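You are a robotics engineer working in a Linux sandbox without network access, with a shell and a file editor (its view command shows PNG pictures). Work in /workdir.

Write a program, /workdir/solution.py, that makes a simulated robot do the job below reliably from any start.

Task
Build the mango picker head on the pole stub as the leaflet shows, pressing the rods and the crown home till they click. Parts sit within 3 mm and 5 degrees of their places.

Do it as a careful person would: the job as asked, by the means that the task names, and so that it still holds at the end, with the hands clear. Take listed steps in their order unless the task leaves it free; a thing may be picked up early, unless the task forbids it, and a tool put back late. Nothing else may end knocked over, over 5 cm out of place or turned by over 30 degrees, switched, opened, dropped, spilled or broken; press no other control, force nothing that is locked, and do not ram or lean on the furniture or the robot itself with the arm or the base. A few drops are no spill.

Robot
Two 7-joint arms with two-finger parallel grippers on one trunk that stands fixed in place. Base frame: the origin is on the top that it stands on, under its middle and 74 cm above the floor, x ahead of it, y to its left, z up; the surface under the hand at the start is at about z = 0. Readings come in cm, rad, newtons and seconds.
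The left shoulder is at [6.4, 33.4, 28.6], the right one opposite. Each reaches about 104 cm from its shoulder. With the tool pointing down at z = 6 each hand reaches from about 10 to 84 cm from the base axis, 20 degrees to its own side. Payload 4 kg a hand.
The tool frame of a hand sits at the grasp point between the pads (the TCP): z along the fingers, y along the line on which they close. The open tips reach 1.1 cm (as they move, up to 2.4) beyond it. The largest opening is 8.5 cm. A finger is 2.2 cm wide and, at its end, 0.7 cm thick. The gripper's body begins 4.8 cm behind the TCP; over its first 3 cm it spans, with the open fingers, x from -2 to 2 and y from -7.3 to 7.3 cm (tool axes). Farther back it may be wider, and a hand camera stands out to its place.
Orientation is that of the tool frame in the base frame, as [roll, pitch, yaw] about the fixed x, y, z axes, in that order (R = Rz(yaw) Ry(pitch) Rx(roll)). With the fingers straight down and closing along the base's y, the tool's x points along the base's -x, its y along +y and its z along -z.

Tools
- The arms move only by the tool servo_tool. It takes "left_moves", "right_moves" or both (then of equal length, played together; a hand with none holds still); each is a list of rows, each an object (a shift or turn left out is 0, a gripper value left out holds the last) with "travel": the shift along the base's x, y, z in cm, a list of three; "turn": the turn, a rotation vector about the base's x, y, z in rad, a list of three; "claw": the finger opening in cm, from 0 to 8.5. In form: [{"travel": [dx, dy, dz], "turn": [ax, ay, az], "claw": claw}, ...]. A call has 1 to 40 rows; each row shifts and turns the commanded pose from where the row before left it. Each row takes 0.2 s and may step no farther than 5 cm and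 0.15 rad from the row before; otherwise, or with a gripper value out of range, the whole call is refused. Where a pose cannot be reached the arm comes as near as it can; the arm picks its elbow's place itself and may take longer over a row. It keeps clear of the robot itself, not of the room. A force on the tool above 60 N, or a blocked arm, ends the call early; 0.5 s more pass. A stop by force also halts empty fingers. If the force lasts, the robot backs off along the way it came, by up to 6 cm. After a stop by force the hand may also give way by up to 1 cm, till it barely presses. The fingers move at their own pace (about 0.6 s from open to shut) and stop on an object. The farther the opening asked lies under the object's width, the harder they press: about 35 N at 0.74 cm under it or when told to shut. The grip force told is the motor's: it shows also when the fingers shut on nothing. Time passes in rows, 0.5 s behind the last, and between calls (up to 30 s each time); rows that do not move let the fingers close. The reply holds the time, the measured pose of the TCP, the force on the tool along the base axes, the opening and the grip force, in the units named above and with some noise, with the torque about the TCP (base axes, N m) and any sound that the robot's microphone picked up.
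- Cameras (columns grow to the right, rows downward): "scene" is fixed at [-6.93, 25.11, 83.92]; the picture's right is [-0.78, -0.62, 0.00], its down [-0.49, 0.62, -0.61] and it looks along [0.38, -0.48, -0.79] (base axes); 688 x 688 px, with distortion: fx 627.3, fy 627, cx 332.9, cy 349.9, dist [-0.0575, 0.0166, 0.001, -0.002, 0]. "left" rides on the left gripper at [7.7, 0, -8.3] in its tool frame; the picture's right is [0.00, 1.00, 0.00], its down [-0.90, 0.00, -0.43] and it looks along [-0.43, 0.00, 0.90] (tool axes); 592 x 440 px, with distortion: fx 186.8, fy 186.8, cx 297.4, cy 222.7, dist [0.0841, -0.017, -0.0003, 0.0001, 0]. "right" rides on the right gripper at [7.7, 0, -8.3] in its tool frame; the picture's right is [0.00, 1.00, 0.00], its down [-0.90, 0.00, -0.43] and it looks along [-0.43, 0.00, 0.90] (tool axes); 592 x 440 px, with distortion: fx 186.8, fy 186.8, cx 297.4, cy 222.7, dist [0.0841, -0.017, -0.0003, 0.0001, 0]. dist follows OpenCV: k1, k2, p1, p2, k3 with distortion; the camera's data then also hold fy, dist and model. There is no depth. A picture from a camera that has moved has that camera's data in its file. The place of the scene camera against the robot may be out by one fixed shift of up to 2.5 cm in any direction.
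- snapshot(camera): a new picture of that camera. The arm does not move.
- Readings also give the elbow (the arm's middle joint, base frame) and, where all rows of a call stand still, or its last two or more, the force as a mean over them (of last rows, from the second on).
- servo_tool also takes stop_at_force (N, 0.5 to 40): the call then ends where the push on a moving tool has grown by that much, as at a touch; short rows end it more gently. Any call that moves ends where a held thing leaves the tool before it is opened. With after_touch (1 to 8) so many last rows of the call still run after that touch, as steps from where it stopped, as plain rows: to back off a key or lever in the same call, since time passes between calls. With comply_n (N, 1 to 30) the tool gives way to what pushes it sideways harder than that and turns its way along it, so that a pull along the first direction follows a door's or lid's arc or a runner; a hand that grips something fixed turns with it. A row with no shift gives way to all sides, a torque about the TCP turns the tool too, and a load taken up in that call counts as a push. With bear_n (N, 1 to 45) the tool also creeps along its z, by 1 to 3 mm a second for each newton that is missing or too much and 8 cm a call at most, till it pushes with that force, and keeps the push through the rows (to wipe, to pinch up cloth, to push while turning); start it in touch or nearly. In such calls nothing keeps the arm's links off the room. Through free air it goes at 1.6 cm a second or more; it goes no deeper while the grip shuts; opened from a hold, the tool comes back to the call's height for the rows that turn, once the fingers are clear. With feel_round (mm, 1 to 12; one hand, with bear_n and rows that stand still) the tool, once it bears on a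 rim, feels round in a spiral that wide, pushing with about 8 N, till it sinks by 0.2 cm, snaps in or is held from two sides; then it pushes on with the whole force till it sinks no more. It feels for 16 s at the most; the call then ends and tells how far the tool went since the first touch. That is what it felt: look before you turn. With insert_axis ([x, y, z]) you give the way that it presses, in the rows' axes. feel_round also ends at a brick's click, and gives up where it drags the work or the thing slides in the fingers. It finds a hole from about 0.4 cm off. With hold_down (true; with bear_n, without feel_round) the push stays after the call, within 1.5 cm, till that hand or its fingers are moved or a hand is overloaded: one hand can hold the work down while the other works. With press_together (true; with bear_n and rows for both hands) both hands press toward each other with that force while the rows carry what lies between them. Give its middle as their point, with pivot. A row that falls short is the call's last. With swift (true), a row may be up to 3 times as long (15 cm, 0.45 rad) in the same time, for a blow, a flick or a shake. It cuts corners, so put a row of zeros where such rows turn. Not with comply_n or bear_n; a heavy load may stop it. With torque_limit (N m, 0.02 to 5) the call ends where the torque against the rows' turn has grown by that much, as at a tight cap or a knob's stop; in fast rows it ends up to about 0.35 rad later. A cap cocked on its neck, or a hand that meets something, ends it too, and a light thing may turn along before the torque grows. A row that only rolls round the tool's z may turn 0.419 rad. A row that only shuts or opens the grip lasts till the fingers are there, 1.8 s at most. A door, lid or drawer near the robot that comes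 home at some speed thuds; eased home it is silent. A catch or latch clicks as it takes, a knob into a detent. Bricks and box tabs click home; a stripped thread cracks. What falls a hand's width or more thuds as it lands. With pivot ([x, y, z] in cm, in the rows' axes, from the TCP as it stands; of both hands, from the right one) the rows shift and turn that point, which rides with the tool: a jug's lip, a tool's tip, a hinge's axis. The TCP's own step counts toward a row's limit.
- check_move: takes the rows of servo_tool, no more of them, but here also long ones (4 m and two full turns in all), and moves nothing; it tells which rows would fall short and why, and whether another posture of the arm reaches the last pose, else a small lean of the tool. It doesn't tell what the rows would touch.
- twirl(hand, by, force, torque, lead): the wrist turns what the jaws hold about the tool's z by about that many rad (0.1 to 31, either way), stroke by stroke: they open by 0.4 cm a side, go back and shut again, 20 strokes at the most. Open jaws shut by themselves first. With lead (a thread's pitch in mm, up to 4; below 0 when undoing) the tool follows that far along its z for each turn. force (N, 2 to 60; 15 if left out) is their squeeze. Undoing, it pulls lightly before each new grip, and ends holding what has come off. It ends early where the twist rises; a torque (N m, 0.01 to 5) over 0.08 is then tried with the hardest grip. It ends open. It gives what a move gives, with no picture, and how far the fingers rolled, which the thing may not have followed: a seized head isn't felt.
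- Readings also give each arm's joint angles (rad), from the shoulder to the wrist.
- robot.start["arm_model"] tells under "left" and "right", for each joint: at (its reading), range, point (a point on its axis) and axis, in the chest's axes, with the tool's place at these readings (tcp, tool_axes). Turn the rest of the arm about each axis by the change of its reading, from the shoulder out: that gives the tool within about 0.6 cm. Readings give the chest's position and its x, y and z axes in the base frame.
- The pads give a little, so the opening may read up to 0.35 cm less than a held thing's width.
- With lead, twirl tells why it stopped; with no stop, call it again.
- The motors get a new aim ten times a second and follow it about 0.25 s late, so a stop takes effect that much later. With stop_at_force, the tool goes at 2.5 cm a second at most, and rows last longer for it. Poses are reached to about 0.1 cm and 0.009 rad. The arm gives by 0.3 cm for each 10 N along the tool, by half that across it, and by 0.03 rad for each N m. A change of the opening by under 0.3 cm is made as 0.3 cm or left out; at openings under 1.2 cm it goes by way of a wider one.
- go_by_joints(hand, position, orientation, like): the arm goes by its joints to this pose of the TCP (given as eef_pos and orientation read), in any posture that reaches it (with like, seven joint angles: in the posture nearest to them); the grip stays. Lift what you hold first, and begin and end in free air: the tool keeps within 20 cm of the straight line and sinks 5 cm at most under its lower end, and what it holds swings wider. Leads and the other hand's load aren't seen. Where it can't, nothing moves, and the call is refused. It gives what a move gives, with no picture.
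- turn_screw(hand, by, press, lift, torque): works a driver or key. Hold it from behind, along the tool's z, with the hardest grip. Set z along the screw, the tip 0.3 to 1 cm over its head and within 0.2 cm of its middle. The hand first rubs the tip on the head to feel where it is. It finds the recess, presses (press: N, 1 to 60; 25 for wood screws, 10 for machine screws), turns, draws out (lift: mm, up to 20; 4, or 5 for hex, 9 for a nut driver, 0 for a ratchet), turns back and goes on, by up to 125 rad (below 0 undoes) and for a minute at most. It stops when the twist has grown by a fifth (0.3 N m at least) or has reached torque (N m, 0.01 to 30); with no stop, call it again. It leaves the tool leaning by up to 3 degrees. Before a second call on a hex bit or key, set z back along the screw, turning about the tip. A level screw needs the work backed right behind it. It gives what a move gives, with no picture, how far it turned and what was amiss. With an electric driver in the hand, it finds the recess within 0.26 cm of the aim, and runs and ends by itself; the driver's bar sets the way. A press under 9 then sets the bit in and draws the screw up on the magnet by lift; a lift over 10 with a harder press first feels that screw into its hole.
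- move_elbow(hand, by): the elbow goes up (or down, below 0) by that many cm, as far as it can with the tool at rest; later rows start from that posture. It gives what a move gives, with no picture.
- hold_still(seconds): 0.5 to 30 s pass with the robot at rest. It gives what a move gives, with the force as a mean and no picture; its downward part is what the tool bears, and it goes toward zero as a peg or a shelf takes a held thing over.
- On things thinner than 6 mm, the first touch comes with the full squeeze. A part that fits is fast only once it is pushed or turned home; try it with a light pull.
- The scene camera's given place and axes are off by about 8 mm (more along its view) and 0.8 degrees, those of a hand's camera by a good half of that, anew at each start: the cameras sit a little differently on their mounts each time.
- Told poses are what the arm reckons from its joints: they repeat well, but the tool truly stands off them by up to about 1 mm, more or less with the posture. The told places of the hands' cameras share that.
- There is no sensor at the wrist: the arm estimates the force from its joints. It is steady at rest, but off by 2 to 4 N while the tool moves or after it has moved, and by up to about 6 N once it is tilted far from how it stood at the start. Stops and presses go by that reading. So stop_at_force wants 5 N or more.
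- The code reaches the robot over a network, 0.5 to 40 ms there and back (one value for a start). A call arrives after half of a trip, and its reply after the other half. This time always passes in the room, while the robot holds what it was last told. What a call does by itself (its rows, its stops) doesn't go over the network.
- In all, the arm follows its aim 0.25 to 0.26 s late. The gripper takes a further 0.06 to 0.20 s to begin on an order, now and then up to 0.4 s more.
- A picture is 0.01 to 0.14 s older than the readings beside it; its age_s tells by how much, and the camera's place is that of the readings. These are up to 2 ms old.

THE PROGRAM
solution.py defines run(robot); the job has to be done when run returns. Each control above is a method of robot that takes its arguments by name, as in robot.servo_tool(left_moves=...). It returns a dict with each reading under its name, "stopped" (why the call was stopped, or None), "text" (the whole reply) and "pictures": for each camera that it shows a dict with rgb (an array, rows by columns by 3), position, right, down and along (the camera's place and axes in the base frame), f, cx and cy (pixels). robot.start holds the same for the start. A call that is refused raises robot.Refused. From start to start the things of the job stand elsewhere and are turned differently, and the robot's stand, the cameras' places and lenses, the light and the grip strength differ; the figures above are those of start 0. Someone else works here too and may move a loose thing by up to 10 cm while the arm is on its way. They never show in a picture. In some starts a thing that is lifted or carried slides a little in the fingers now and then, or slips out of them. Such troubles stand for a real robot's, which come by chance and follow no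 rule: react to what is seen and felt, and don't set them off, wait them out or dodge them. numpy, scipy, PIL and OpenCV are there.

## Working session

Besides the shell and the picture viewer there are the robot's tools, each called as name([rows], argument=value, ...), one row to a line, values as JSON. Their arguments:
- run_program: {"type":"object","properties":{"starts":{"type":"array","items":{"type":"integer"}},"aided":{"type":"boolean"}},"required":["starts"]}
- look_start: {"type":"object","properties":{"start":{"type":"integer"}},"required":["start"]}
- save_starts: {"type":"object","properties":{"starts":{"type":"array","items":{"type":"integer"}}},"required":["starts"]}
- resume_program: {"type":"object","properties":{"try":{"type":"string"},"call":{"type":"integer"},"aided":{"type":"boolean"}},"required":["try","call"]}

Start 0 reads:
t: 0.0
left_eef_pos: [45.7, -4.87, 37.85]
left_orientation: [-3.142, 0.0, -3.141]
left_contact_force: [0.0, 0.0, 0.0]
left_torque: [0.0, 0.0, 0.0]
left_grip_width: 8.51
left_finger_force: 0.0
left_joint angles: [0.78, 0.604, 0.054, 0.787, -0.033, 1.751, 2.4]
left_elbow: [23.4, 16.5, 63.2]
right_eef_pos: [39.66, -48.57, 36.64]
right_orientation: [3.142, 0.0, -3.14]
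right_contact_force: [0.0, 0.0, 0.0]
right_torque: [0.0, 0.0, 0.0]
right_grip_width: 8.51
right_finger_force: 0.1
right_joint angles: [0.159, 0.148, 0.71, 1.538, -0.098, 1.492, -2.585]
right_elbow: [12.7, -32.6, 70.11]
chest position: [0.01, 0.02, 28.58]
chest axes: [[1.0, 0.0, 0.0], [0.0, 1.0, 0.0], [0.0, 0.0, 1.0]]
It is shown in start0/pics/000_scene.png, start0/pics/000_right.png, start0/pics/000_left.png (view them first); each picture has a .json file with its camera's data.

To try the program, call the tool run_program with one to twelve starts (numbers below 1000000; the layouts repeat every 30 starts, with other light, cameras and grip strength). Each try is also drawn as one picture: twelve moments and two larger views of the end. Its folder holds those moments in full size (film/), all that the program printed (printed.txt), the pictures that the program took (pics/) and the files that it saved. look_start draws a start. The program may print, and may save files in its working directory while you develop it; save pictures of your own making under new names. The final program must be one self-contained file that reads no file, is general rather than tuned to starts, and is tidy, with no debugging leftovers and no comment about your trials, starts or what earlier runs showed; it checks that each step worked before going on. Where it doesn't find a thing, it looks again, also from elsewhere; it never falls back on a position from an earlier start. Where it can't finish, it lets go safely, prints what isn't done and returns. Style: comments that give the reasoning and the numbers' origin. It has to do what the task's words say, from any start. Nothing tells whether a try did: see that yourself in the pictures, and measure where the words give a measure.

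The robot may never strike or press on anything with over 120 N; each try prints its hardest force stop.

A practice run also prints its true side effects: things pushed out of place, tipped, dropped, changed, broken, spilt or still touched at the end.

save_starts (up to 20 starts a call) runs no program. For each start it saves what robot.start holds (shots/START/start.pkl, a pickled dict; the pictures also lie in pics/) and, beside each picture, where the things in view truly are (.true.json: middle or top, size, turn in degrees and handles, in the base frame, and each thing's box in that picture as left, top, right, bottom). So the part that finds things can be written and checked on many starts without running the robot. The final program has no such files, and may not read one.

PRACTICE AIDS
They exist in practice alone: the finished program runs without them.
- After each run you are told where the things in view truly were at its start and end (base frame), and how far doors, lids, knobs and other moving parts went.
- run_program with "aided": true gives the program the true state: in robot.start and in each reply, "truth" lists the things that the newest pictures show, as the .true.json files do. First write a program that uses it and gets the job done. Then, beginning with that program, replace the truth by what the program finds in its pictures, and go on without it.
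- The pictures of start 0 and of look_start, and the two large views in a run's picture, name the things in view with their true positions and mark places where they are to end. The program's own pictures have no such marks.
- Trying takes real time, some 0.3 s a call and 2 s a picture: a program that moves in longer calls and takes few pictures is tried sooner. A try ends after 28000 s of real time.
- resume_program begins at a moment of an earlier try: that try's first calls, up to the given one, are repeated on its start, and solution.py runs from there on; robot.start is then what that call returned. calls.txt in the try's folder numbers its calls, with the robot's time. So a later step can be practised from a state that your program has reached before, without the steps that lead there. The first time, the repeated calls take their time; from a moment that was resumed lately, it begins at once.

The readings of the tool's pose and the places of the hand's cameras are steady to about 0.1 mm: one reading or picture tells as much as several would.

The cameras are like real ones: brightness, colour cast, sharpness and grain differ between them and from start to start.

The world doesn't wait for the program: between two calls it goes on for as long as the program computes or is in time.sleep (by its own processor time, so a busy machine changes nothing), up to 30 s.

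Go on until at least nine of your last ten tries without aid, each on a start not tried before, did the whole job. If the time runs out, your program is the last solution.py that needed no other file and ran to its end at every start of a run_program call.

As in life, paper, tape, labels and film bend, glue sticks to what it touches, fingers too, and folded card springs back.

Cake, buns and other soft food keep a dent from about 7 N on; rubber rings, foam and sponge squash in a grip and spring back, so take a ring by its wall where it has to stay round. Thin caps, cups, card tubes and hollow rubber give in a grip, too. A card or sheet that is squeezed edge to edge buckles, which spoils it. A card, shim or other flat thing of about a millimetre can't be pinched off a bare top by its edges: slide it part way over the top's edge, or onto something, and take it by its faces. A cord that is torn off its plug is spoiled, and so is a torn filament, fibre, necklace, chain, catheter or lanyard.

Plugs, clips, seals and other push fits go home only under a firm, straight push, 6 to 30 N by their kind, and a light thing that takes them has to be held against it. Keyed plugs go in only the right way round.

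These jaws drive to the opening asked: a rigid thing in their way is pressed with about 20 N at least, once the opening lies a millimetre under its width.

```bash
cd /workdir; ls -laR . | head -60; for f in start0/pics/*.json; do echo $f; cat $f; echo; done; nproc; free -g
```

```text
.:
total 16
drwxr-xr-x  4 agent agent 4096 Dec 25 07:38 .
drwxr-xr-x 22 root  root  4096 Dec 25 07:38 ..
drwxr-xr-x  2 agent agent 4096 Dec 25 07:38 pics
drwxr-xr-x  3 agent agent 4096 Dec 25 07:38 start0

./pics:
total 8
drwxr-xr-x 2 agent agent 4096 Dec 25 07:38 .
drwxr-xr-x 4 agent agent 4096 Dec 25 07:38 ..

./start0:
total 12
drwxr-xr-x 3 agent agent 4096 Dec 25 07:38 .
drwxr-xr-x 4 agent agent 4096 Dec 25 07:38 ..
drwxr-xr-x 2 agent agent 4096 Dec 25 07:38 pics

./start0/pics:
total 1396
drwxr-xr-x 2 agent agent   4096 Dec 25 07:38 .
drwxr-xr-x 3 agent agent   4096 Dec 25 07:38 ..
-rw-r--r-- 1 agent agent    271 Jan  1  1970 000_left.json
-rw-r--r-- 1 agent agent 411981 Jan  1  1970 000_left.png
-rw-r--r-- 1 agent agent    271 Jan  1  1970 000_right.json
-rw-r--r-- 1 agent agent 321828 Jan  1  1970 000_right.png
-rw-r--r-- 1 agent agent    273 Jan  1  1970 000_scene.json
-rw-r--r-- 1 agent agent 671327 Jan  1  1970 000_scene.png
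start0/pics/000_left.json
{"position": [38.05, -4.97, 46.21], "right": [-0.0012, 1.0, -0.001], "down": [0.9024, 0.0015, 0.4309], "along": [0.4309, -0.0004, -0.9024], "f": 186.8, "cx": 297.4, "cy": 222.7, "fy": 186.8, "dist": [0.0841, -0.017, -0.0003, 0.0001, 0], "model": "radial", "age_s": 0.027}
start0/pics/000_right.json
{"position": [31.97, -48.59, 45.04], "right": [-0.0029, 1.0, -0.0002], "down": [0.9022, 0.0027, 0.4315], "along": [0.4315, 0.001, -0.9022], "f": 186.8, "cx": 297.4, "cy": 222.7, "fy": 186.8, "dist": [0.0841, -0.017, -0.0003, 0.0001, 0], "model": "radial", "age_s": 0.031}
start0/pics/000_scene.json
{"position": [-6.93, 25.11, 83.92], "right": [-0.7832, -0.6218, 0.0], "down": [-0.4917, 0.6192, -0.6122], "along": [0.3807, -0.4795, -0.7907], "f": 627.3, "cx": 332.9, "cy": 349.9, "fy": 627.0, "dist": [-0.0575, 0.0166, 0.001, -0.002, 0], "model": "radial", "age_s": 0.108}
2
               total        used        free      shared  buff/cache   available
Mem:               3           0           3           0           0           3
Swap:              0           0           0
```

View /workdir/start0/pics/000_scene.png

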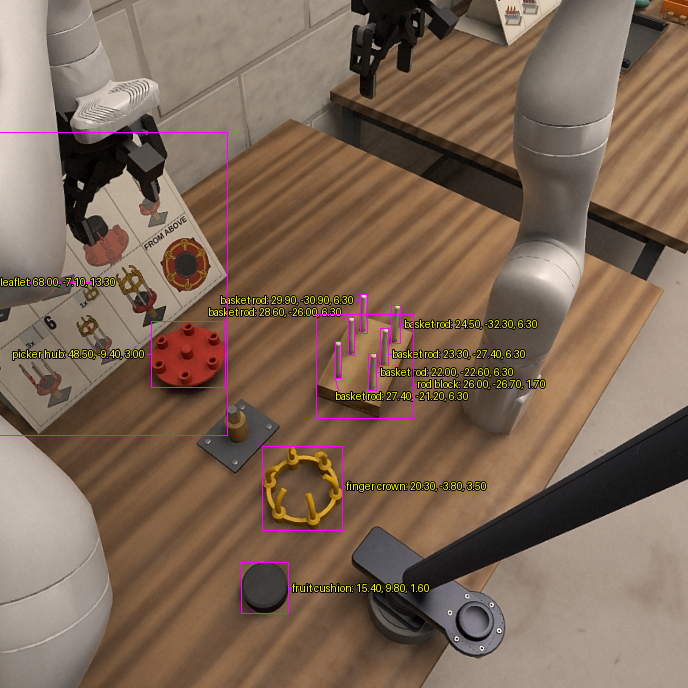

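View /workdir/start0/pics/000_right.png

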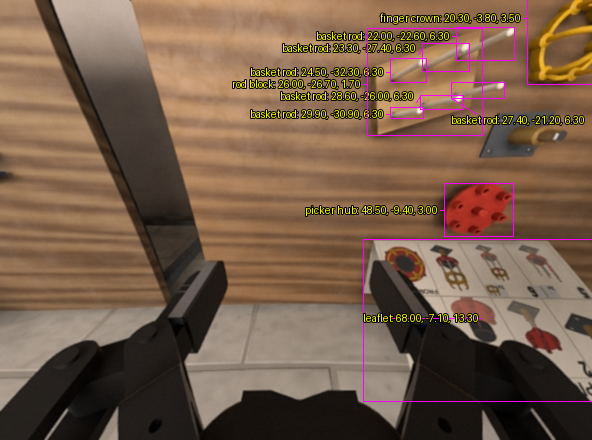

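View /workdir/start0/pics/000_left.png

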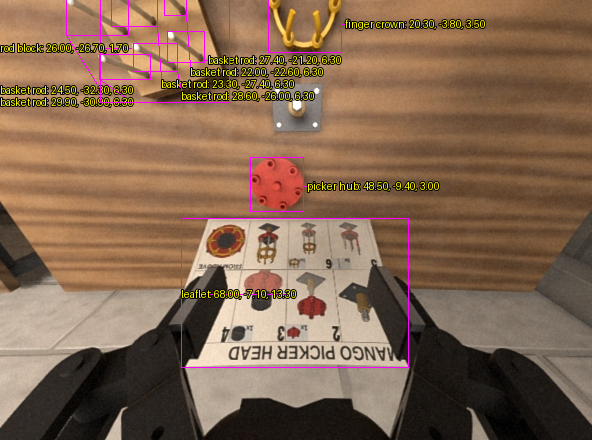

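save_starts(starts=[0,1,2,3,4,5,6,7,8,9,10,11,12,13,14,15,16,17,18,19])

```text
shots/0: start.pkl, pics/000_scene.true.json, pics/000_right.true.json, pics/000_left.true.json
shots/1: start.pkl, pics/000_scene.true.json, pics/000_right.true.json, pics/000_left.true.json
shots/2: start.pkl, pics/000_scene.true.json, pics/000_right.true.json, pics/000_left.true.json
shots/3: start.pkl, pics/000_scene.true.json, pics/000_right.true.json, pics/000_left.true.json
shots/4: start.pkl, pics/000_scene.true.json, pics/000_right.true.json, pics/000_left.true.json
shots/5: start.pkl, pics/000_scene.true.json, pics/000_right.true.json, pics/000_left.true.json
shots/6: start.pkl, pics/000_scene.true.json, pics/000_right.true.json, pics/000_left.true.json
shots/7: start.pkl, pics/000_scene.true.json, pics/000_right.true.json, pics/000_left.true.json
shots/8: start.pkl, pics/000_scene.true.json, pics/000_right.true.json, pics/000_left.true.json
shots/9: start.pkl, pics/000_scene.true.json, pics/000_right.true.json, pics/000_left.true.json
shots/10: start.pkl, pics/000_scene.true.json, pics/000_right.true.json, pics/000_left.true.json
shots/11: start.pkl, pics/000_scene.true.json, pics/000_right.true.json, pics/000_left.true.json
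shots/12: start.pkl, pics/000_scene.true.json, pics/000_right.true.json, pics/000_left.true.json
shots/13: start.pkl, pics/000_scene.true.json, pics/000_right.true.json, pics/000_left.true.json
shots/14: start.pkl, pics/000_scene.true.json, pics/000_right.true.json, pics/000_left.true.json
shots/15: start.pkl, pics/000_scene.true.json, pics/000_right.true.json, pics/000_left.true.json
shots/16: start.pkl, pics/000_scene.true.json, pics/000_right.true.json, pics/000_left.true.json
shots/17: start.pkl, pics/000_scene.true.json, pics/000_right.true.json, pics/000_left.true.json
shots/18: start.pkl, pics/000_scene.true.json, pics/000_right.true.json, pics/000_left.true.json
shots/19: start.pkl, pics/000_scene.true.json, pics/000_right.true.json, pics/000_left.true.json
```

look_start(start=1)

```text
t: 0.0
left_eef_pos: [45.14, 8.69, 30.63]
left_orientation: [3.141, 0.0, -3.142]
left_contact_force: [0.0, 0.0, 0.0]
left_torque: [0.0, 0.0, 0.0]
left_grip_width: 8.53
left_finger_force: 0.1
left_joint angles: [0.311, 0.398, -0.367, 1.389, 0.141, 1.379, 2.463]
left_elbow: [21.5, 28.61, 67.5]
right_eef_pos: [51.63, -38.49, 29.55]
right_orientation: [3.142, 0.002, 3.14]
right_contact_force: [0.0, 0.0, 0.0]
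right_torque: [0.0, 0.0, 0.0]
right_grip_width: 8.53
right_finger_force: 0.0
right_joint angles: [0.531, 0.51, 1.061, 1.456, -0.445, 1.433, -2.608]
right_elbow: [24.58, -23.12, 65.0]
chest position: [0.0, -0.01, 28.59]
chest axes: [[1.0, -0.0002, 0.0], [0.0002, 1.0, 0.0], [0.0, 0.0, 1.0]]
pictures: runs/002_start1/pics/000_scene.png, runs/002_start1/pics/000_right.png, runs/002_start1/pics/000_left.png
```

save_starts(starts=[20,21,22,23,24,25,26,27,28,29])

```text
shots/20: start.pkl, pics/000_scene.true.json, pics/000_right.true.json, pics/000_left.true.json
shots/21: start.pkl, pics/000_scene.true.json, pics/000_right.true.json, pics/000_left.true.json
shots/22: start.pkl, pics/000_scene.true.json, pics/000_right.true.json, pics/000_left.true.json
shots/23: start.pkl, pics/000_scene.true.json, pics/000_right.true.json, pics/000_left.true.json
shots/24: start.pkl, pics/000_scene.true.json, pics/000_right.true.json, pics/000_left.true.json
shots/25: start.pkl, pics/000_scene.true.json, pics/000_right.true.json, pics/000_left.true.json
shots/26: start.pkl, pics/000_scene.true.json, pics/000_right.true.json, pics/000_left.true.json
shots/27: start.pkl, pics/000_scene.true.json, pics/000_right.true.json, pics/000_left.true.json
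shots/28: start.pkl, pics/000_scene.true.json, pics/000_right.true.json, pics/000_left.true.json
shots/29: start.pkl, pics/000_scene.true.json, pics/000_right.true.json, pics/000_left.true.json
```

```bash
cd /workdir; ls -R shots/0; cat shots/0/pics/000_scene.true.json; echo; cat shots/1/pics/000_scene.true.json; python -c "
import pickle
d=pickle.load(open('shots/0/start.pkl','rb'))
for k,v in d.items():
    if k=='pictures':
        for c,p in v.items(): print(c,{a:(b if a!='rgb' else b.shape) for a,b in p.items()})
    else: print(k,repr(v))
"; python -V; pip list 2>/dev/null
```

```text
shots/0:
pics
start.pkl

shots/0/pics:
000_left.json
000_left.png
000_left.true.json
000_right.json
000_right.png
000_right.true.json
000_scene.json
000_scene.png
000_scene.true.json
{"time_s": 0.0, "things": [{"name": "picker hub", "centre": [48.5, -9.4, 3.0], "size": [11.6, 11.6, 6.0], "yaw": 73.0, "tilt": 0, "foot_top_z": [0.0, 6.0], "box": [151, 321, 225, 387]}, {"name": "fruit cushion", "centre": [15.4, 9.8, 1.6], "size": [5.8, 5.8, 3.1], "yaw": 128.0, "tilt": 0, "foot_top_z": [0.0, 3.1], "box": [241, 562, 288, 613]}, {"name": "basket rod", "centre": [22.0, -22.6, 6.3], "size": [0.8, 0.8, 11.0], "yaw": -76.0, "tilt": 0, "foot_top_z": [0.8, 11.8], "box": [368, 353, 376, 390]}, {"name": "basket rod", "centre": [23.3, -27.4, 6.3], "size": [0.8, 0.8, 11.0], "yaw": -76.0, "tilt": 0, "foot_top_z": [0.8, 11.8], "box": [380, 328, 388, 365]}, {"name": "basket rod", "centre": [24.5, -32.3, 6.3], "size": [0.8, 0.8, 11.0], "yaw": -76.0, "tilt": 0, "foot_top_z": [0.8, 11.8], "box": [391, 305, 400, 343]}, {"name": "basket rod", "centre": [27.4, -21.2, 6.3], "size": [0.8, 0.8, 11.0], "yaw": -76.0, "tilt": 0, "foot_top_z": [0.8, 11.8], "box": [335, 341, 341, 378]}, {"name": "basket rod", "centre":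 [28.6, -26.0, 6.3], "size": [0.8, 0.8, 11.0], "yaw": -76.0, "tilt": 0, "foot_top_z": [0.8, 11.8], "box": [348, 317, 354, 355]}, {"name": "basket rod", "centre": [29.9, -30.9, 6.3], "size": [0.8, 0.8, 11.0], "yaw": -76.0, "tilt": 0, "foot_top_z": [0.8, 11.8], "box": [360, 294, 367, 333]}, {"name": "finger crown", "centre": [20.3, -3.8, 3.5], "size": [11.5, 10.2, 6.9], "yaw": 27.0, "tilt": 0, "foot_top_z": [0.0, 6.9], "box": [262, 446, 342, 530]}, {"name": "leaflet", "centre": [68.0, -7.1, 13.3], "size": [42.0, 19.3, 26.5], "yaw": -90.0, "tilt": 0, "foot_top_z": [0.0, 26.5], "box": [-34, 132, 227, 435]}, {"name": "rod block", "centre": [26.0, -26.7, 1.7], "size": [15.6, 10.4, 3.4], "yaw": -76.0, "tilt": 0, "foot_top_z": [0.0, 3.4], "box": [316, 314, 413, 418]}]}
{"time_s": 0.0, "things": [{"name": "picker hub", "centre": [21.4, 3.1, 3.0], "size": [11.6, 11.6, 6.0], "yaw": 178.0, "tilt": 0, "foot_top_z": [0.0, 6.0], "box": [269, 465, 352, 533]}, {"name": "fruit cushion", "centre": [42.8, 0.6, 1.6], "size": [5.8, 5.8, 3.1], "yaw": -102.0, "tilt": 0, "foot_top_z": [0.0, 3.1], "box": [209, 416, 248, 453]}, {"name": "basket rod", "centre": [27.7, -12.0, 6.3], "size": [0.8, 0.8, 11.0], "yaw": -106.0, "tilt": 0, "foot_top_z": [0.8, 11.8], "box": [352, 388, 358, 435]}, {"name": "basket rod", "centre": [26.4, -16.8, 6.3], "size": [0.8, 0.8, 11.0], "yaw": -106.0, "tilt": 0, "foot_top_z": [0.8, 11.8], "box": [380, 378, 388, 425]}, {"name": "basket rod", "centre": [25.0, -21.7, 6.3], "size": [0.8, 0.8, 11.0], "yaw": -106.0, "tilt": 0, "foot_top_z": [0.8, 11.8], "box": [408, 369, 416, 416]}, {"name": "basket rod", "centre": [33.0, -13.5, 6.3], "size": [0.8, 0.8, 11.0], "yaw": -106.0, "tilt": 0, "foot_top_z": [0.8, 11.8], "box": [335, 369, 341, 415]}, {"name": "basket rod", "centre": [31.7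, -18.3, 6.3], "size": [0.8, 0.8, 11.0], "yaw": -106.0, "tilt": 0, "foot_top_z": [0.8, 11.8], "box": [363, 359, 369, 406]}, {"name": "basket rod", "centre": [30.3, -23.1, 6.3], "size": [0.8, 0.8, 11.0], "yaw": -106.0, "tilt": 0, "foot_top_z": [0.8, 11.8], "box": [390, 351, 396, 396]}, {"name": "finger crown", "centre": [31.1, 18.3, 3.5], "size": [11.5, 10.2, 6.9], "yaw": 120.0, "tilt": 0, "foot_top_z": [0.0, 6.9], "box": [155, 485, 195, 504]}, {"name": "leaflet", "centre": [59.0, 9.3, 13.3], "size": [42.0, 19.3, 26.5], "yaw": -87.0, "tilt": 0, "foot_top_z": [0.0, 26.5], "box": [-30, 245, 260, 516]}, {"name": "rod block", "centre": [29.0, -17.6, 1.7], "size": [15.6, 10.4, 3.4], "yaw": -106.0, "tilt": 0, "foot_top_z": [0.0, 3.4], "box": [315, 382, 434, 465]}]}stopped None
text 't: 0.0\nleft_eef_pos: [45.7, -4.87, 37.85]\nleft_orientation: [-3.142, 0.0, -3.141]\nleft_contact_force: [0.0, 0.0, 0.0]\nleft_torque: [0.0, 0.0, 0.0]\nleft_grip_width: 8.51\nleft_finger_force: 0.0\nleft_joint angles: [0.78, 0.604, 0.054, 0.787, -0.033, 1.751, 2.4]\nleft_elbow: [23.4, 16.5, 63.2]\nright_eef_pos: [39.66, -48.57, 36.64]\nright_orientation: [3.142, 0.0, -3.14]\nright_contact_force: [0.0, 0.0, 0.0]\nright_torque: [0.0, 0.0, 0.0]\nright_grip_width: 8.51\nright_finger_force: 0.1\nright_joint angles: [0.159, 0.148, 0.71, 1.538, -0.098, 1.492, -2.585]\nright_elbow: [12.7, -32.6, 70.11]\nchest position: [0.01, 0.02, 28.58]\nchest axes: [[1.0, 0.0, 0.0], [0.0, 1.0, 0.0], [0.0, 0.0, 1.0]]'
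t 0.0
left_eef_pos [45.7, -4.87, 37.85]
left_orientation [-3.142, 0.0, -3.141]
left_contact_force [0.0, 0.0, 0.0]
left_torque [0.0, 0.0, 0.0]
left_grip_width 8.51
left_finger_force 0.0
left_joint angles [0.78, 0.604, 0.054, 0.787, -0.033, 1.751, 2.4]
left_elbow [23.4, 16.5, 63.2]
right_eef_pos [39.66, -48.57, 36.64]
right_orientation [3.142, 0.0, -3.14]
right_contact_force [0.0, 0.0, 0.0]
right_torque [0.0, 0.0, 0.0]
right_grip_width 8.51
right_finger_force 0.1
right_joint angles [0.159, 0.148, 0.71, 1.538, -0.098, 1.492, -2.585]
right_elbow [12.7, -32.6, 70.11]
chest position [0.01, 0.02, 28.58]
chest axes [[1.0, 0.0, 0.0], [0.0, 1.0, 0.0], [0.0, 0.0, 1.0]]
scene {'position': array([-6.93, 25.11, 83.92]), 'right': array([-0.7832, -0.6218,  0.    ]), 'down': array([-0.4917,  0.6192, -0.6122]), 'along': array([ 0.3807, -0.4795, -0.7907]), 'f': 627.3, 'cx': 332.9, 'cy': 349.9, 'fy': 627.0, 'dist': array([-0.0575,  0.0166,  0.001 , -0.002 ,  0.    ]), 'model': 'radial', 'age_s': 0.108, 'rgb': (688, 688, 3)}
right {'position': array([ 31.97, -48.59,  45.04]), 'right': array([-2.9e-03,  1.0e+00, -2.0e-04]), 'down': array([0.9022, 0.0027, 0.4315]), 'along': array([ 0.4315,  0.001 , -0.9022]), 'f': 186.8, 'cx': 297.4, 'cy': 222.7, 'fy': 186.8, 'dist': array([ 0.0841, -0.017 , -0.0003,  0.0001,  0.    ]), 'model': 'radial', 'age_s': 0.031, 'rgb': (440, 592, 3)}
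left {'position': array([38.05, -4.97, 46.21]), 'right': array([-0.0012,  1.    , -0.001 ]), 'down': array([0.9024, 0.0015, 0.4309]), 'along': array([ 4.309e-01, -4.000e-04, -9.024e-01]), 'f': 186.8, 'cx': 297.4, 'cy': 222.7, 'fy': 186.8, 'dist': array([ 0.0841, -0.017 , -0.0003,  0.0001,  0.    ]), 'model': 'radial', 'age_s': 0.027, 'rgb': (440, 592, 3)}
arm_model {'left': {'at': [0.78069, 0.60388, 0.05445, 0.78767, -0.03264, 1.75074, 2.4], 'range': [[-3.05433, 3.05433], [-2.19911, 2.19911], [-3.05433, 3.05433], [0.03491, 2.53073], [-3.05433, 3.05433], [-2.04204, 2.04204], [-3.05433, 3.05433]], 'point': [[6.0, 33.0, -12.83], [6.38, 33.38, 0.0], [15.31, 25.43, 17.32], [23.37, 16.55, 34.62], [38.07, 2.22, 38.33], [45.74, -4.83, 40.22], [45.72, -4.85, 23.48]], 'axis': [[0.0, 0.0, -1.0], [0.7038, 0.7104, 0.0], [0.4034, -0.3997, 0.8231], [0.6709, 0.7409, 0.0309], [0.7256, -0.6645, 0.1789], [0.6755, 0.7373, -0.0012], [-0.0008, -0.0009, -1.0]], 'slides': [False, False, False, False, False, False, False], 'tcp': [45.71, -4.87, 9.27], 'tool_axes': [[-1.0, 0.0, 0.0008], [0.0, 1.0, -0.0009], [-0.0008, -0.0009, -1.0]]}, 'right': {'at': [0.15795, 0.14905, 0.7107, 1.53676, -0.09721, 1.49156, -2.58448], 'range': [[-3.05433, 3.05433], [-2.19911, 2.19911], [-3.05433, 3.05433], [0.03491, 2.53073], [-3.05433, 3.05433], [-2.04204, 2.04204], [-3.05433, 3.05433]], 'point': [[6.0, -33.0, -12.83], [6.08, -33.53, 0.0], [9.27, -33.67, 20.81], [12.69, -32.63, 41.55], [30.68, -43.04, 39.84], [39.66, -48.59, 39.01], [39.67, -48.58, 22.26]], 'axis': [[0.0, 0.0, 1.0], [-0.1574, 0.9875, 0.0], [-0.1467, -0.0234, -0.9889], [0.5179, 0.85, -0.0969], [-0.8473, 0.5252, 0.0789], [0.5269, 0.85, -0.0002], [-0.0001, 0.0002, 1.0]], 'slides': [False, False, False, False, False, False, False], 'tcp': [39.67, -48.58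, 8.06], 'tool_axes': [[-1.0, -0.0022, -0.0001], [-0.0022, 1.0, -0.0002], [0.0001, -0.0002, -1.0]]}}
Python 3.13.15
```

View /workdir/runs/002_start1/pics/000_scene.png

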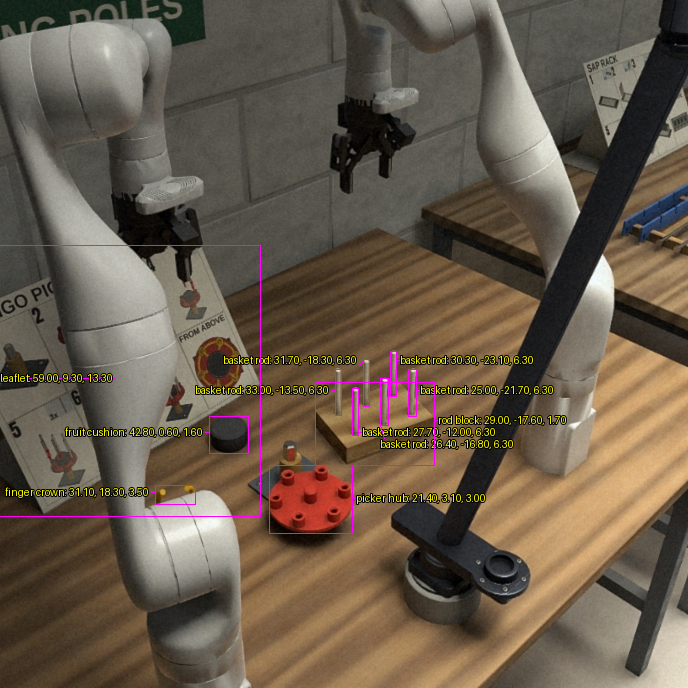

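```bash
cd /workdir; mkdir -p dev; cat > dev/mont.py <<'E'
import pickle, json, numpy as np, cv2
from PIL import Image
for k,cam in enumerate(['scene']):
  for part in range(3):
    ims=[]
    for s in range(part*10,part*10+10):
        d=pickle.load(open(f'shots/{s}/start.pkl','rb'))
        im=cv2.resize(d['pictures'][cam]['rgb'],(400,400),interpolation=cv2.INTER_AREA)
        cv2.putText(im,str(s),(5,25),0,0.9,(255,255,0),2)
        ims.append(im)
    Image.fromarray(np.vstack([np.hstack(ims[:5]),np.hstack(ims[5:])])).save(f'dev/m_{cam}{part}.png')
for s in range(30):
    d=pickle.load(open(f'shots/{s}/start.pkl','rb'))
    T={}
    for cam in ['scene','left','right']:
        for t in json.load(open(f'shots/{s}/pics/000_{cam}.true.json'))['things']:
            T[(t['name'],tuple(t['centre']))]=t
    print(s, 'L',d['left_eef_pos'],'R',d['right_eef_pos'],'cam',d['pictures']['scene']['position'],d['pictures']['scene']['f'],d['pictures']['left']['f'],d['pictures']['right']['f'], d['pictures']['left']['rgb'].shape, d['chest position'])
    print('    ',' | '.join(f"{t['name'].split()[-1]} {t['centre'][:2]} {t['yaw']}" for t in T.values() if t['name']!='basket rod'), sum(t['name']=='basket rod' for t in T.values()))
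    print('    ',set((t['name'],tuple(t['size']),tuple(t['foot_top_z'])) for t in T.values()))
E
python dev/mont.py; python -c "import cv2,scipy,numpy;print(cv2.__version__,scipy.__version__,numpy.__version__)"; python -c "import matplotlib"
```

```text
0 L [45.7, -4.87, 37.85] R [39.66, -48.57, 36.64] cam [-6.93 25.11 83.92] 627.3 186.8 186.8 (440, 592, 3) [0.01, 0.02, 28.58]
     hub [48.5, -9.4] 73.0 | cushion [15.4, 9.8] 128.0 | crown [20.3, -3.8] 27.0 | leaflet [68.0, -7.1] -90.0 | block [26.0, -26.7] -76.0 6
     {('finger crown', (11.5, 10.2, 6.9), (0.0, 6.9)), ('rod block', (15.6, 10.4, 3.4), (0.0, 3.4)), ('basket rod', (0.8, 0.8, 11.0), (0.8, 11.8)), ('fruit cushion', (5.8, 5.8, 3.1), (0.0, 3.1)), ('leaflet', (42.0, 19.3, 26.5), (0.0, 26.5)), ('picker hub', (11.6, 11.6, 6.0), (0.0, 6.0))}
1 L [45.14, 8.69, 30.63] R [51.63, -38.49, 29.55] cam [-43.69  64.1   89.57] 889.3 186.8 186.8 (440, 592, 3) [0.0, -0.01, 28.59]
     hub [21.4, 3.1] 178.0 | cushion [42.8, 0.6] -102.0 | crown [31.1, 18.3] 120.0 | leaflet [59.0, 9.3] -87.0 | block [29.0, -17.6] -106.0 6
     {('finger crown', (11.5, 10.2, 6.9), (0.0, 6.9)), ('rod block', (15.6, 10.4, 3.4), (0.0, 3.4)), ('basket rod', (0.8, 0.8, 11.0), (0.8, 11.8)), ('fruit cushion', (5.8, 5.8, 3.1), (0.0, 3.1)), ('leaflet', (42.0, 19.3, 26.5), (0.0, 26.5)), ('picker hub', (11.6, 11.6, 6.0), (0.0, 6.0))}
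2 L [45.87, 3.02, 37.88] R [45.84, -58.47, 28.55] cam [  2.03  -4.81 113.16] 762.7 186.8 186.8 (440, 592, 3) [-0.01, 0.0, 28.58]
     hub [15.1, -10.3] -21.0 | cushion [23.3, 3.6] -50.0 | crown [31.7, 27.1] 158.0 | leaflet [58.9, -0.7] -85.0 | block [33.9, -26.5] -77.0 6
     {('finger crown', (11.5, 10.2, 6.9), (0.0, 6.9)), ('rod block', (15.6, 10.4, 3.4), (0.0, 3.4)), ('basket rod', (0.8, 0.8, 11.0), (0.8, 11.8)), ('fruit cushion', (5.8, 5.8, 3.1), (0.0, 3.1)), ('leaflet', (42.0, 19.3, 26.5), (0.0, 26.5)), ('picker hub', (11.6, 11.6, 6.0), (0.0, 6.0))}
3 L [44.99, 30.53, 33.72] R [37.24, -5.43, 31.38] cam [-16.39  63.63  80.73] 705.2 186.8 186.8 (440, 592, 3) [0.0, 0.01, 28.57]
     hub [32.6, 11.2] 100.0 | cushion [44.0, 28.2] -103.0 | crown [23.5, 36.2] 111.0 | leaflet [55.0, -5.6] -96.0 | block [13.4, -8.8] -82.0 6
     {('finger crown', (11.5, 10.2, 6.9), (0.0, 6.9)), ('rod block', (15.6, 10.4, 3.4), (0.0, 3.4)), ('basket rod', (0.8, 0.8, 11.0), (0.8, 11.8)), ('fruit cushion', (5.8, 5.8, 3.1), (0.0, 3.1)), ('leaflet', (42.0, 19.3, 26.5), (0.0, 26.5)), ('picker hub', (11.6, 11.6, 6.0), (0.0, 6.0))}
4 L [40.63, 21.54, 35.3] R [44.59, -11.22, 27.58] cam [-24.41 -36.64  63.38] 731.2 186.8 186.8 (440, 592, 3) [0.01, -0.0, 28.58]
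     hub [23.6, 18.0] 176.0 | cushion [46.8, 10.5] 0.0 | crown [46.6, 32.9] -153.0 | leaflet [64.2, 2.6] -91.0 | block [26.7, -11.4] -117.0 6
     {('finger crown', (11.5, 10.2, 6.9), (0.0, 6.9)), ('rod block', (15.6, 10.4, 3.4), (0.0, 3.4)), ('basket rod', (0.8, 0.8, 11.0), (0.8, 11.8)), ('fruit cushion', (5.8, 5.8, 3.1), (0.0, 3.1)), ('leaflet', (42.0, 19.3, 26.5), (0.0, 26.5)), ('picker hub', (11.6, 11.6, 6.0), (0.0, 6.0))}
5 L [45.86, 3.59, 37.85] R [46.19, -28.64, 33.45] cam [  5.35 -45.3   84.23] 716.4 186.8 186.8 (440, 592, 3) [0.0, 0.01, 28.59]
     hub [29.6, 5.4] 175.0 | cushion [44.6, 1.7] 139.0 | crown [22.0, 24.3] 40.0 | block [35.7, -22.8] -96.0 | leaflet [67.9, -4.1] -79.0 6
     {('finger crown', (11.5, 10.2, 6.9), (0.0, 6.9)), ('rod block', (15.6, 10.4, 3.4), (0.0, 3.4)), ('basket rod', (0.8, 0.8, 11.0), (0.8, 11.8)), ('fruit cushion', (5.8, 5.8, 3.1), (0.0, 3.1)), ('leaflet', (42.0, 19.3, 26.5), (0.0, 26.5)), ('picker hub', (11.6, 11.6, 6.0), (0.0, 6.0))}
6 L [42.75, 16.72, 30.4] R [43.15, -15.83, 32.24] cam [ 22.78 -65.9   60.7 ] 865.0 186.8 186.8 (440, 592, 3) [-0.01, -0.01, 28.58]
     hub [39.3, 14.4] -64.0 | cushion [45.4, -2.8] 160.0 | crown [45.0, 34.0] -87.0 | block [32.2, -16.0] -79.0 | leaflet [67.1, 7.3] -81.0 6
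     {('finger crown', (11.5, 10.2, 6.9), (0.0, 6.9)), ('rod block', (15.6, 10.4, 3.4), (0.0, 3.4)), ('basket rod', (0.8, 0.8, 11.0), (0.8, 11.8)), ('fruit cushion', (5.8, 5.8, 3.1), (0.0, 3.1)), ('leaflet', (42.0, 19.3, 26.5), (0.0, 26.5)), ('picker hub', (11.6, 11.6, 6.0), (0.0, 6.0))}
7 L [44.68, 10.8, 32.12] R [45.85, -29.25, 34.1] cam [ -2.55 -44.37  81.92] 598.2 186.8 186.8 (440, 592, 3) [-0.0, 0.01, 28.6]
     hub [17.7, -2.7] 154.0 | cushion [42.3, 1.0] -96.0 | crown [30.1, 20.6] 72.0 | leaflet [66.7, 0.5] -89.0 | block [40.0, -13.1] -103.0 6
     {('finger crown', (11.5, 10.2, 6.9), (0.0, 6.9)), ('rod block', (15.6, 10.4, 3.4), (0.0, 3.4)), ('basket rod', (0.8, 0.8, 11.0), (0.8, 11.8)), ('fruit cushion', (5.8, 5.8, 3.1), (0.0, 3.1)), ('leaflet', (42.0, 19.3, 26.5), (0.0, 26.5)), ('picker hub', (11.6, 11.6, 6.0), (0.0, 6.0))}
8 L [41.82, 19.09, 37.64] R [43.6, -14.55, 28.86] cam [-41.85  53.01  65.61] 837.2 186.8 186.8 (440, 592, 3) [0.0, 0.0, 28.57]
     hub [5.0, 15.2] -158.0 | cushion [17.1, 0.0] 110.0 | crown [29.9, 29.4] 85.0 | block [33.5, -14.5] -90.0 | leaflet [62.7, -1.1] -81.0 6
     {('finger crown', (11.5, 10.2, 6.9), (0.0, 6.9)), ('rod block', (15.6, 10.4, 3.4), (0.0, 3.4)), ('basket rod', (0.8, 0.8, 11.0), (0.8, 11.8)), ('fruit cushion', (5.8, 5.8, 3.1), (0.0, 3.1)), ('leaflet', (42.0, 19.3, 26.5), (0.0, 26.5)), ('picker hub', (11.6, 11.6, 6.0), (0.0, 6.0))}
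9 L [54.29, -0.67, 29.4] R [41.86, -34.71, 33.28] cam [-21.7   58.49 108.22] 828.5 186.8 186.8 (440, 592, 3) [0.0, -0.0, 28.58]
     hub [34.2, 20.0] -139.0 | cushion [20.9, 1.7] -75.0 | crown [48.3, -6.9] -70.0 | leaflet [66.8, 1.2] -88.0 | block [28.5, -29.4] -126.0 6
     {('finger crown', (11.5, 10.2, 6.9), (0.0, 6.9)), ('rod block', (15.6, 10.4, 3.4), (0.0, 3.4)), ('basket rod', (0.8, 0.8, 11.0), (0.8, 11.8)), ('fruit cushion', (5.8, 5.8, 3.1), (0.0, 3.1)), ('leaflet', (42.0, 19.3, 26.5), (0.0, 26.5)), ('picker hub', (11.6, 11.6, 6.0), (0.0, 6.0))}
10 L [42.36, 17.84, 32.13] R [42.05, -18.55, 31.82] cam [-27.24  49.06  75.72] 653.8 186.8 186.8 (440, 592, 3) [0.0, -0.0, 28.59]
     hub [22.3, 13.7] -156.0 | cushion [48.4, 17.5] -141.0 | crown [34.6, 32.3] 168.0 | leaflet [54.0, -11.5] -78.0 | block [20.7, -16.5] -63.0 6
     {('finger crown', (11.5, 10.2, 6.9), (0.0, 6.9)), ('rod block', (15.6, 10.4, 3.4), (0.0, 3.4)), ('basket rod', (0.8, 0.8, 11.0), (0.8, 11.8)), ('fruit cushion', (5.8, 5.8, 3.1), (0.0, 3.1)), ('leaflet', (42.0, 19.3, 26.5), (0.0, 26.5)), ('picker hub', (11.6, 11.6, 6.0), (0.0, 6.0))}
11 L [45.38, -7.34, 35.46] R [46.89, -56.75, 32.17] cam [ -26.07 -100.75   89.15] 778.4 186.8 186.8 (440, 592, 3) [-0.01, 0.0, 28.6]
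     hub [22.1, -7.4] 75.0 | cushion [50.4, 11.7] 112.0 | crown [35.4, 14.3] 83.0 | leaflet [65.8, -21.2] -106.0 | block [24.3, -35.7] -86.0 6
     {('finger crown', (11.5, 10.2, 6.9), (0.0, 6.9)), ('rod block', (15.6, 10.4, 3.4), (0.0, 3.4)), ('basket rod', (0.8, 0.8, 11.0), (0.8, 11.8)), ('fruit cushion', (5.8, 5.8, 3.1), (0.0, 3.1)), ('leaflet', (42.0, 19.3, 26.5), (0.0, 26.5)), ('picker hub', (11.6, 11.6, 6.0), (0.0, 6.0))}
12 L [43.62, 14.72, 29.29] R [40.69, -21.41, 34.64] cam [  8.36 -13.62  99.33] 732.2 186.8 186.8 (440, 592, 3) [-0.0, 0.01, 28.59]
     hub [24.6, 2.4] -24.0 | cushion [22.5, 19.3] 53.0 | crown [41.4, 35.0] -145.0 | block [30.2, -17.1] -91.0 | leaflet [64.7, -8.3] -97.0 6
     {('finger crown', (11.5, 10.2, 6.9), (0.0, 6.9)), ('rod block', (15.6, 10.4, 3.4), (0.0, 3.4)), ('basket rod', (0.8, 0.8, 11.0), (0.8, 11.8)), ('fruit cushion', (5.8, 5.8, 3.1), (0.0, 3.1)), ('leaflet', (42.0, 19.3, 26.5), (0.0, 26.5)), ('picker hub', (11.6, 11.6, 6.0), (0.0, 6.0))}
13 L [53.7, 8.37, 30.28] R [38.0, -25.87, 37.33] cam [-15.66  39.46  92.61] 695.7 186.8 186.8 (440, 592, 3) [0.02, -0.01, 28.57]
     hub [9.2, 16.4] 14.0 | cushion [34.5, 6.0] -74.0 | crown [27.0, 26.8] -175.0 | leaflet [62.2, -10.3] -85.0 | block [23.7, -21.7] -98.0 6
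     {('finger crown', (11.5, 10.2, 6.9), (0.0, 6.9)), ('rod block', (15.6, 10.4, 3.4), (0.0, 3.4)), ('basket rod', (0.8, 0.8, 11.0), (0.8, 11.8)), ('fruit cushion', (5.8, 5.8, 3.1), (0.0, 3.1)), ('leaflet', (42.0, 19.3, 26.5), (0.0, 26.5)), ('picker hub', (11.6, 11.6, 6.0), (0.0, 6.0))}
14 L [45.76, 4.51, 37.8] R [34.6, -30.24, 35.59] cam [ 24.19 -68.02  76.99] 806.1 186.8 186.8 (440, 592, 3) [0.01, -0.01, 28.57]
     hub [38.8, -0.5] 21.0 | cushion [51.6, -19.2] 75.0 | crown [36.7, 26.5] -1.0 | block [31.8, -30.9] -91.0 | leaflet [68.5, -12.1] -86.0 6
     {('finger crown', (11.5, 10.2, 6.9), (0.0, 6.9)), ('rod block', (15.6, 10.4, 3.4), (0.0, 3.4)), ('basket rod', (0.8, 0.8, 11.0), (0.8, 11.8)), ('fruit cushion', (5.8, 5.8, 3.1), (0.0, 3.1)), ('leaflet', (42.0, 19.3, 26.5), (0.0, 26.5)), ('picker hub', (11.6, 11.6, 6.0), (0.0, 6.0))}
15 L [45.09, 9.09, 29.53] R [50.94, -37.52, 27.0] cam [ 10.12 -61.59  84.14] 567.2 186.8 186.8 (440, 592, 3) [-0.01, 0.01, 28.57]
     hub [13.7, 4.8] 88.0 | cushion [42.3, 8.8] -174.0 | crown [18.7, 26.3] 98.0 | leaflet [62.6, 3.6] -84.0 | block [42.0, -23.1] -95.0 6
     {('finger crown', (11.5, 10.2, 6.9), (0.0, 6.9)), ('rod block', (15.6, 10.4, 3.4), (0.0, 3.4)), ('basket rod', (0.8, 0.8, 11.0), (0.8, 11.8)), ('fruit cushion', (5.8, 5.8, 3.1), (0.0, 3.1)), ('leaflet', (42.0, 19.3, 26.5), (0.0, 26.5)), ('picker hub', (11.6, 11.6, 6.0), (0.0, 6.0))}
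16 L [45.82, 3.82, 37.82] R [45.55, -29.67, 34.21] cam [-14.6  -35.    78.61] 645.1 186.8 186.8 (440, 592, 3) [-0.0, -0.02, 28.58]
     hub [21.1, 1.0] -141.0 | cushion [43.8, -4.7] 21.0 | crown [23.1, 27.0] 155.0 | leaflet [63.5, -0.3] -104.0 | block [34.0, -24.2] -68.0 6
     {('finger crown', (11.5, 10.2, 6.9), (0.0, 6.9)), ('rod block', (15.6, 10.4, 3.4), (0.0, 3.4)), ('basket rod', (0.8, 0.8, 11.0), (0.8, 11.8)), ('fruit cushion', (5.8, 5.8, 3.1), (0.0, 3.1)), ('leaflet', (42.0, 19.3, 26.5), (0.0, 26.5)), ('picker hub', (11.6, 11.6, 6.0), (0.0, 6.0))}
17 L [53.8, 7.43, 28.98] R [38.53, -25.15, 35.99] cam [ -1.82 -38.47  85.57] 713.9 186.8 186.8 (440, 592, 3) [-0.0, 0.0, 28.59]
     hub [26.3, 12.7] -136.0 | cushion [35.6, 28.1] 146.0 | crown [46.3, -4.9] 15.0 | leaflet [68.9, -0.5] -84.0 | block [24.0, -13.1] -113.0 6
     {('finger crown', (11.5, 10.2, 6.9), (0.0, 6.9)), ('rod block', (15.6, 10.4, 3.4), (0.0, 3.4)), ('basket rod', (0.8, 0.8, 11.0), (0.8, 11.8)), ('fruit cushion', (5.8, 5.8, 3.1), (0.0, 3.1)), ('leaflet', (42.0, 19.3, 26.5), (0.0, 26.5)), ('picker hub', (11.6, 11.6, 6.0), (0.0, 6.0))}
18 L [53.77, -8.08, 28.9] R [37.59, -50.13, 35.58] cam [ -44.23 -109.05  126.46] 889.3 186.8 186.8 (440, 592, 3) [-0.0, 0.0, 28.58]
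     hub [19.0, -0.5] 118.0 | cushion [49.4, -16.5] -106.0 | crown [42.8, 11.6] 170.0 | leaflet [66.7, -6.1] -85.0 | block [32.3, -37.3] -109.0 6
     {('finger crown', (11.5, 10.2, 6.9), (0.0, 6.9)), ('rod block', (15.6, 10.4, 3.4), (0.0, 3.4)), ('basket rod', (0.8, 0.8, 11.0), (0.8, 11.8)), ('fruit cushion', (5.8, 5.8, 3.1), (0.0, 3.1)), ('leaflet', (42.0, 19.3, 26.5), (0.0, 26.5)), ('picker hub', (11.6, 11.6, 6.0), (0.0, 6.0))}
19 L [46.23, 28.56, 34.12] R [45.06, -9.03, 31.15] cam [ -9.96 -33.84  83.04] 737.2 186.8 186.8 (440, 592, 3) [-0.0, 0.0, 28.58]
     hub [18.5, 19.5] 113.0 | cushion [47.5, 2.7] -157.0 | crown [33.5, 36.8] 61.0 | leaflet [64.8, -2.8] -95.0 | block [26.0, -12.6] -94.0 6
     {('finger crown', (11.5, 10.2, 6.9), (0.0, 6.9)), ('rod block', (15.6, 10.4, 3.4), (0.0, 3.4)), ('basket rod', (0.8, 0.8, 11.0), (0.8, 11.8)), ('fruit cushion', (5.8, 5.8, 3.1), (0.0, 3.1)), ('leaflet', (42.0, 19.3, 26.5), (0.0, 26.5)), ('picker hub', (11.6, 11.6, 6.0), (0.0, 6.0))}
20 L [43.27, 15.67, 29.27] R [45.09, -30.34, 33.29] cam [ -3.73 -54.68  82.05] 606.8 186.8 186.8 (440, 592, 3) [-0.0, -0.0, 28.58]
     hub [16.4, 7.2] 82.0 | cushion [22.3, -5.6] -26.0 | crown [36.6, 17.4] 70.0 | leaflet [69.3, 8.6] -87.0 | block [40.1, -17.4] -81.0 6
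     {('finger crown', (11.5, 10.2, 6.9), (0.0, 6.9)), ('rod block', (15.6, 10.4, 3.4), (0.0, 3.4)), ('basket rod', (0.8, 0.8, 11.0), (0.8, 11.8)), ('fruit cushion', (5.8, 5.8, 3.1), (0.0, 3.1)), ('leaflet', (42.0, 19.3, 26.5), (0.0, 26.5)), ('picker hub', (11.6, 11.6, 6.0), (0.0, 6.0))}
21 L [45.87, -2.8, 37.87] R [44.05, -44.74, 37.15] cam [-20.28  37.    62.09] 743.0 186.8 186.8 (440, 592, 3) [-0.01, -0.01, 28.58]
     hub [27.3, -1.9] -40.0 | cushion [46.3, -5.5] -22.0 | crown [23.3, 14.3] 90.0 | leaflet [66.0, -1.6] -89.0 | block [45.5, -28.7] -109.0 6
     {('finger crown', (11.5, 10.2, 6.9), (0.0, 6.9)), ('rod block', (15.6, 10.4, 3.4), (0.0, 3.4)), ('basket rod', (0.8, 0.8, 11.0), (0.8, 11.8)), ('fruit cushion', (5.8, 5.8, 3.1), (0.0, 3.1)), ('leaflet', (42.0, 19.3, 26.5), (0.0, 26.5)), ('picker hub', (11.6, 11.6, 6.0), (0.0, 6.0))}
22 L [36.74, 8.01, 35.23] R [38.4, -25.29, 35.74] cam [ 13.58 -19.03  94.66] 851.7 186.8 186.8 (440, 592, 3) [-0.0, -0.01, 28.58]
     hub [27.1, -2.5] -31.0 | cushion [38.0, 12.2] 21.0 | crown [22.5, 15.0] 21.0 | block [46.3, -15.7] -87.0 | leaflet [65.8, 2.2] -90.0 6
     {('finger crown', (11.5, 10.2, 6.9), (0.0, 6.9)), ('rod block', (15.6, 10.4, 3.4), (0.0, 3.4)), ('basket rod', (0.8, 0.8, 11.0), (0.8, 11.8)), ('fruit cushion', (5.8, 5.8, 3.1), (0.0, 3.1)), ('leaflet', (42.0, 19.3, 26.5), (0.0, 26.5)), ('picker hub', (11.6, 11.6, 6.0), (0.0, 6.0))}
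23 L [45.82, 3.6, 37.86] R [50.58, -49.92, 30.56] cam [-19.09  22.97  95.31] 761.5 186.8 186.8 (440, 592, 3) [-0.02, 0.01, 28.58]
     hub [16.0, -1.6] 143.0 | cushion [9.1, -16.4] -127.0 | crown [27.9, 22.5] 176.0 | leaflet [58.4, -9.4] -84.0 6
     {('finger crown', (11.5, 10.2, 6.9), (0.0, 6.9)), ('basket rod', (0.8, 0.8, 11.0), (0.8, 11.8)), ('fruit cushion', (5.8, 5.8, 3.1), (0.0, 3.1)), ('leaflet', (42.0, 19.3, 26.5), (0.0, 26.5)), ('picker hub', (11.6, 11.6, 6.0), (0.0, 6.0))}
24 L [36.09, 10.73, 35.39] R [48.25, -24.88, 31.92] cam [103.5   40.39  82.37] 660.7 186.8 186.8 (440, 592, 3) [0.0, -0.01, 28.6]
     hub [47.0, 15.9] 62.0 | cushion [65.9, 14.1] 147.0 | crown [82.6, -8.3] 14.0 | leaflet [55.8, -31.5] 179.0 | block [47.6, -10.6] 169.0 6
     {('finger crown', (11.5, 10.2, 6.9), (0.0, 6.9)), ('rod block', (15.6, 10.4, 3.4), (0.0, 3.4)), ('basket rod', (0.8, 0.8, 11.0), (0.8, 11.8)), ('fruit cushion', (5.8, 5.8, 3.1), (0.0, 3.1)), ('leaflet', (42.0, 19.3, 26.5), (0.0, 26.5)), ('picker hub', (11.6, 11.6, 6.0), (0.0, 6.0))}
25 L [45.95, -0.66, 37.85] R [36.94, -50.68, 37.87] cam [ -2.02 -65.21  82.03] 559.5 186.8 186.8 (440, 592, 3) [0.0, -0.01, 28.58]
     hub [13.7, -13.6] 169.0 | cushion [45.9, -7.2] 76.0 | crown [39.9, 10.9] -144.0 | block [40.1, -32.1] -97.0 | leaflet [64.0, -23.8] -100.0 6
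     {('finger crown', (11.5, 10.2, 6.9), (0.0, 6.9)), ('rod block', (15.6, 10.4, 3.4), (0.0, 3.4)), ('basket rod', (0.8, 0.8, 11.0), (0.8, 11.8)), ('fruit cushion', (5.8, 5.8, 3.1), (0.0, 3.1)), ('leaflet', (42.0, 19.3, 26.5), (0.0, 26.5)), ('picker hub', (11.6, 11.6, 6.0), (0.0, 6.0))}
26 L [45.55, 6.16, 37.91] R [42.64, -43.78, 33.87] cam [-26.81  41.99  68.49] 774.3 186.8 186.8 (440, 592, 3) [0.01, 0.02, 28.59]
     hub [14.2, 2.4] -178.0 | cushion [49.8, 0.5] -111.0 | crown [40.2, 25.8] 173.0 | block [42.7, -28.2] -65.0 | leaflet [68.3, -11.1] -87.0 6
     {('finger crown', (11.5, 10.2, 6.9), (0.0, 6.9)), ('rod block', (15.6, 10.4, 3.4), (0.0, 3.4)), ('basket rod', (0.8, 0.8, 11.0), (0.8, 11.8)), ('fruit cushion', (5.8, 5.8, 3.1), (0.0, 3.1)), ('leaflet', (42.0, 19.3, 26.5), (0.0, 26.5)), ('picker hub', (11.6, 11.6, 6.0), (0.0, 6.0))}
27 L [54.05, 5.5, 31.91] R [42.83, -33.54, 28.51] cam [-8.51 40.47 94.08] 781.4 186.8 186.8 (440, 592, 3) [0.01, 0.02, 28.57]
     hub [28.6, 7.5] 77.0 | cushion [46.7, -13.4] -145.0 | crown [22.5, 25.6] -139.0 | leaflet [65.7, -21.2] -81.0 | block [22.6, -25.6] -110.0 6
     {('finger crown', (11.5, 10.2, 6.9), (0.0, 6.9)), ('rod block', (15.6, 10.4, 3.4), (0.0, 3.4)), ('basket rod', (0.8, 0.8, 11.0), (0.8, 11.8)), ('fruit cushion', (5.8, 5.8, 3.1), (0.0, 3.1)), ('leaflet', (42.0, 19.3, 26.5), (0.0, 26.5)), ('picker hub', (11.6, 11.6, 6.0), (0.0, 6.0))}
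28 L [45.96, -1.68, 37.81] R [40.71, -55.26, 32.82] cam [-19.17  39.11  75.39] 767.0 186.8 186.8 (440, 592, 3) [0.01, 0.0, 28.56]
     hub [16.1, -6.5] 56.0 | cushion [39.8, 5.7] 119.0 | crown [37.0, 20.7] -30.0 | leaflet [65.0, -13.2] -81.0 | block [27.0, -37.8] -115.0 6
     {('finger crown', (11.5, 10.2, 6.9), (0.0, 6.9)), ('rod block', (15.6, 10.4, 3.4), (0.0, 3.4)), ('basket rod', (0.8, 0.8, 11.0), (0.8, 11.8)), ('fruit cushion', (5.8, 5.8, 3.1), (0.0, 3.1)), ('leaflet', (42.0, 19.3, 26.5), (0.0, 26.5)), ('picker hub', (11.6, 11.6, 6.0), (0.0, 6.0))}
29 L [45.16, 8.6, 27.24] R [51.19, -35.43, 28.31] cam [-26.56  57.84 113.61] 889.3 186.8 186.8 (440, 592, 3) [-0.0, 0.0, 28.56]
     hub [18.1, 18.1] 169.0 | cushion [43.1, -12.9] 135.0 | crown [35.7, 28.1] 165.0 | leaflet [64.0, -16.1] -95.0 | block [23.1, -27.9] -103.0 6
     {('finger crown', (11.5, 10.2, 6.9), (0.0, 6.9)), ('rod block', (15.6, 10.4, 3.4), (0.0, 3.4)), ('basket rod', (0.8, 0.8, 11.0), (0.8, 11.8)), ('fruit cushion', (5.8, 5.8, 3.1), (0.0, 3.1)), ('leaflet', (42.0, 19.3, 26.5), (0.0, 26.5)), ('picker hub', (11.6, 11.6, 6.0), (0.0, 6.0))}
4.12.0 1.16.1 2.3.5Traceback (most recent call last):
  File "<string>", line 1, in <module>
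    import matplotlib
ModuleNotFoundError: No module named 'matplotlib'
```

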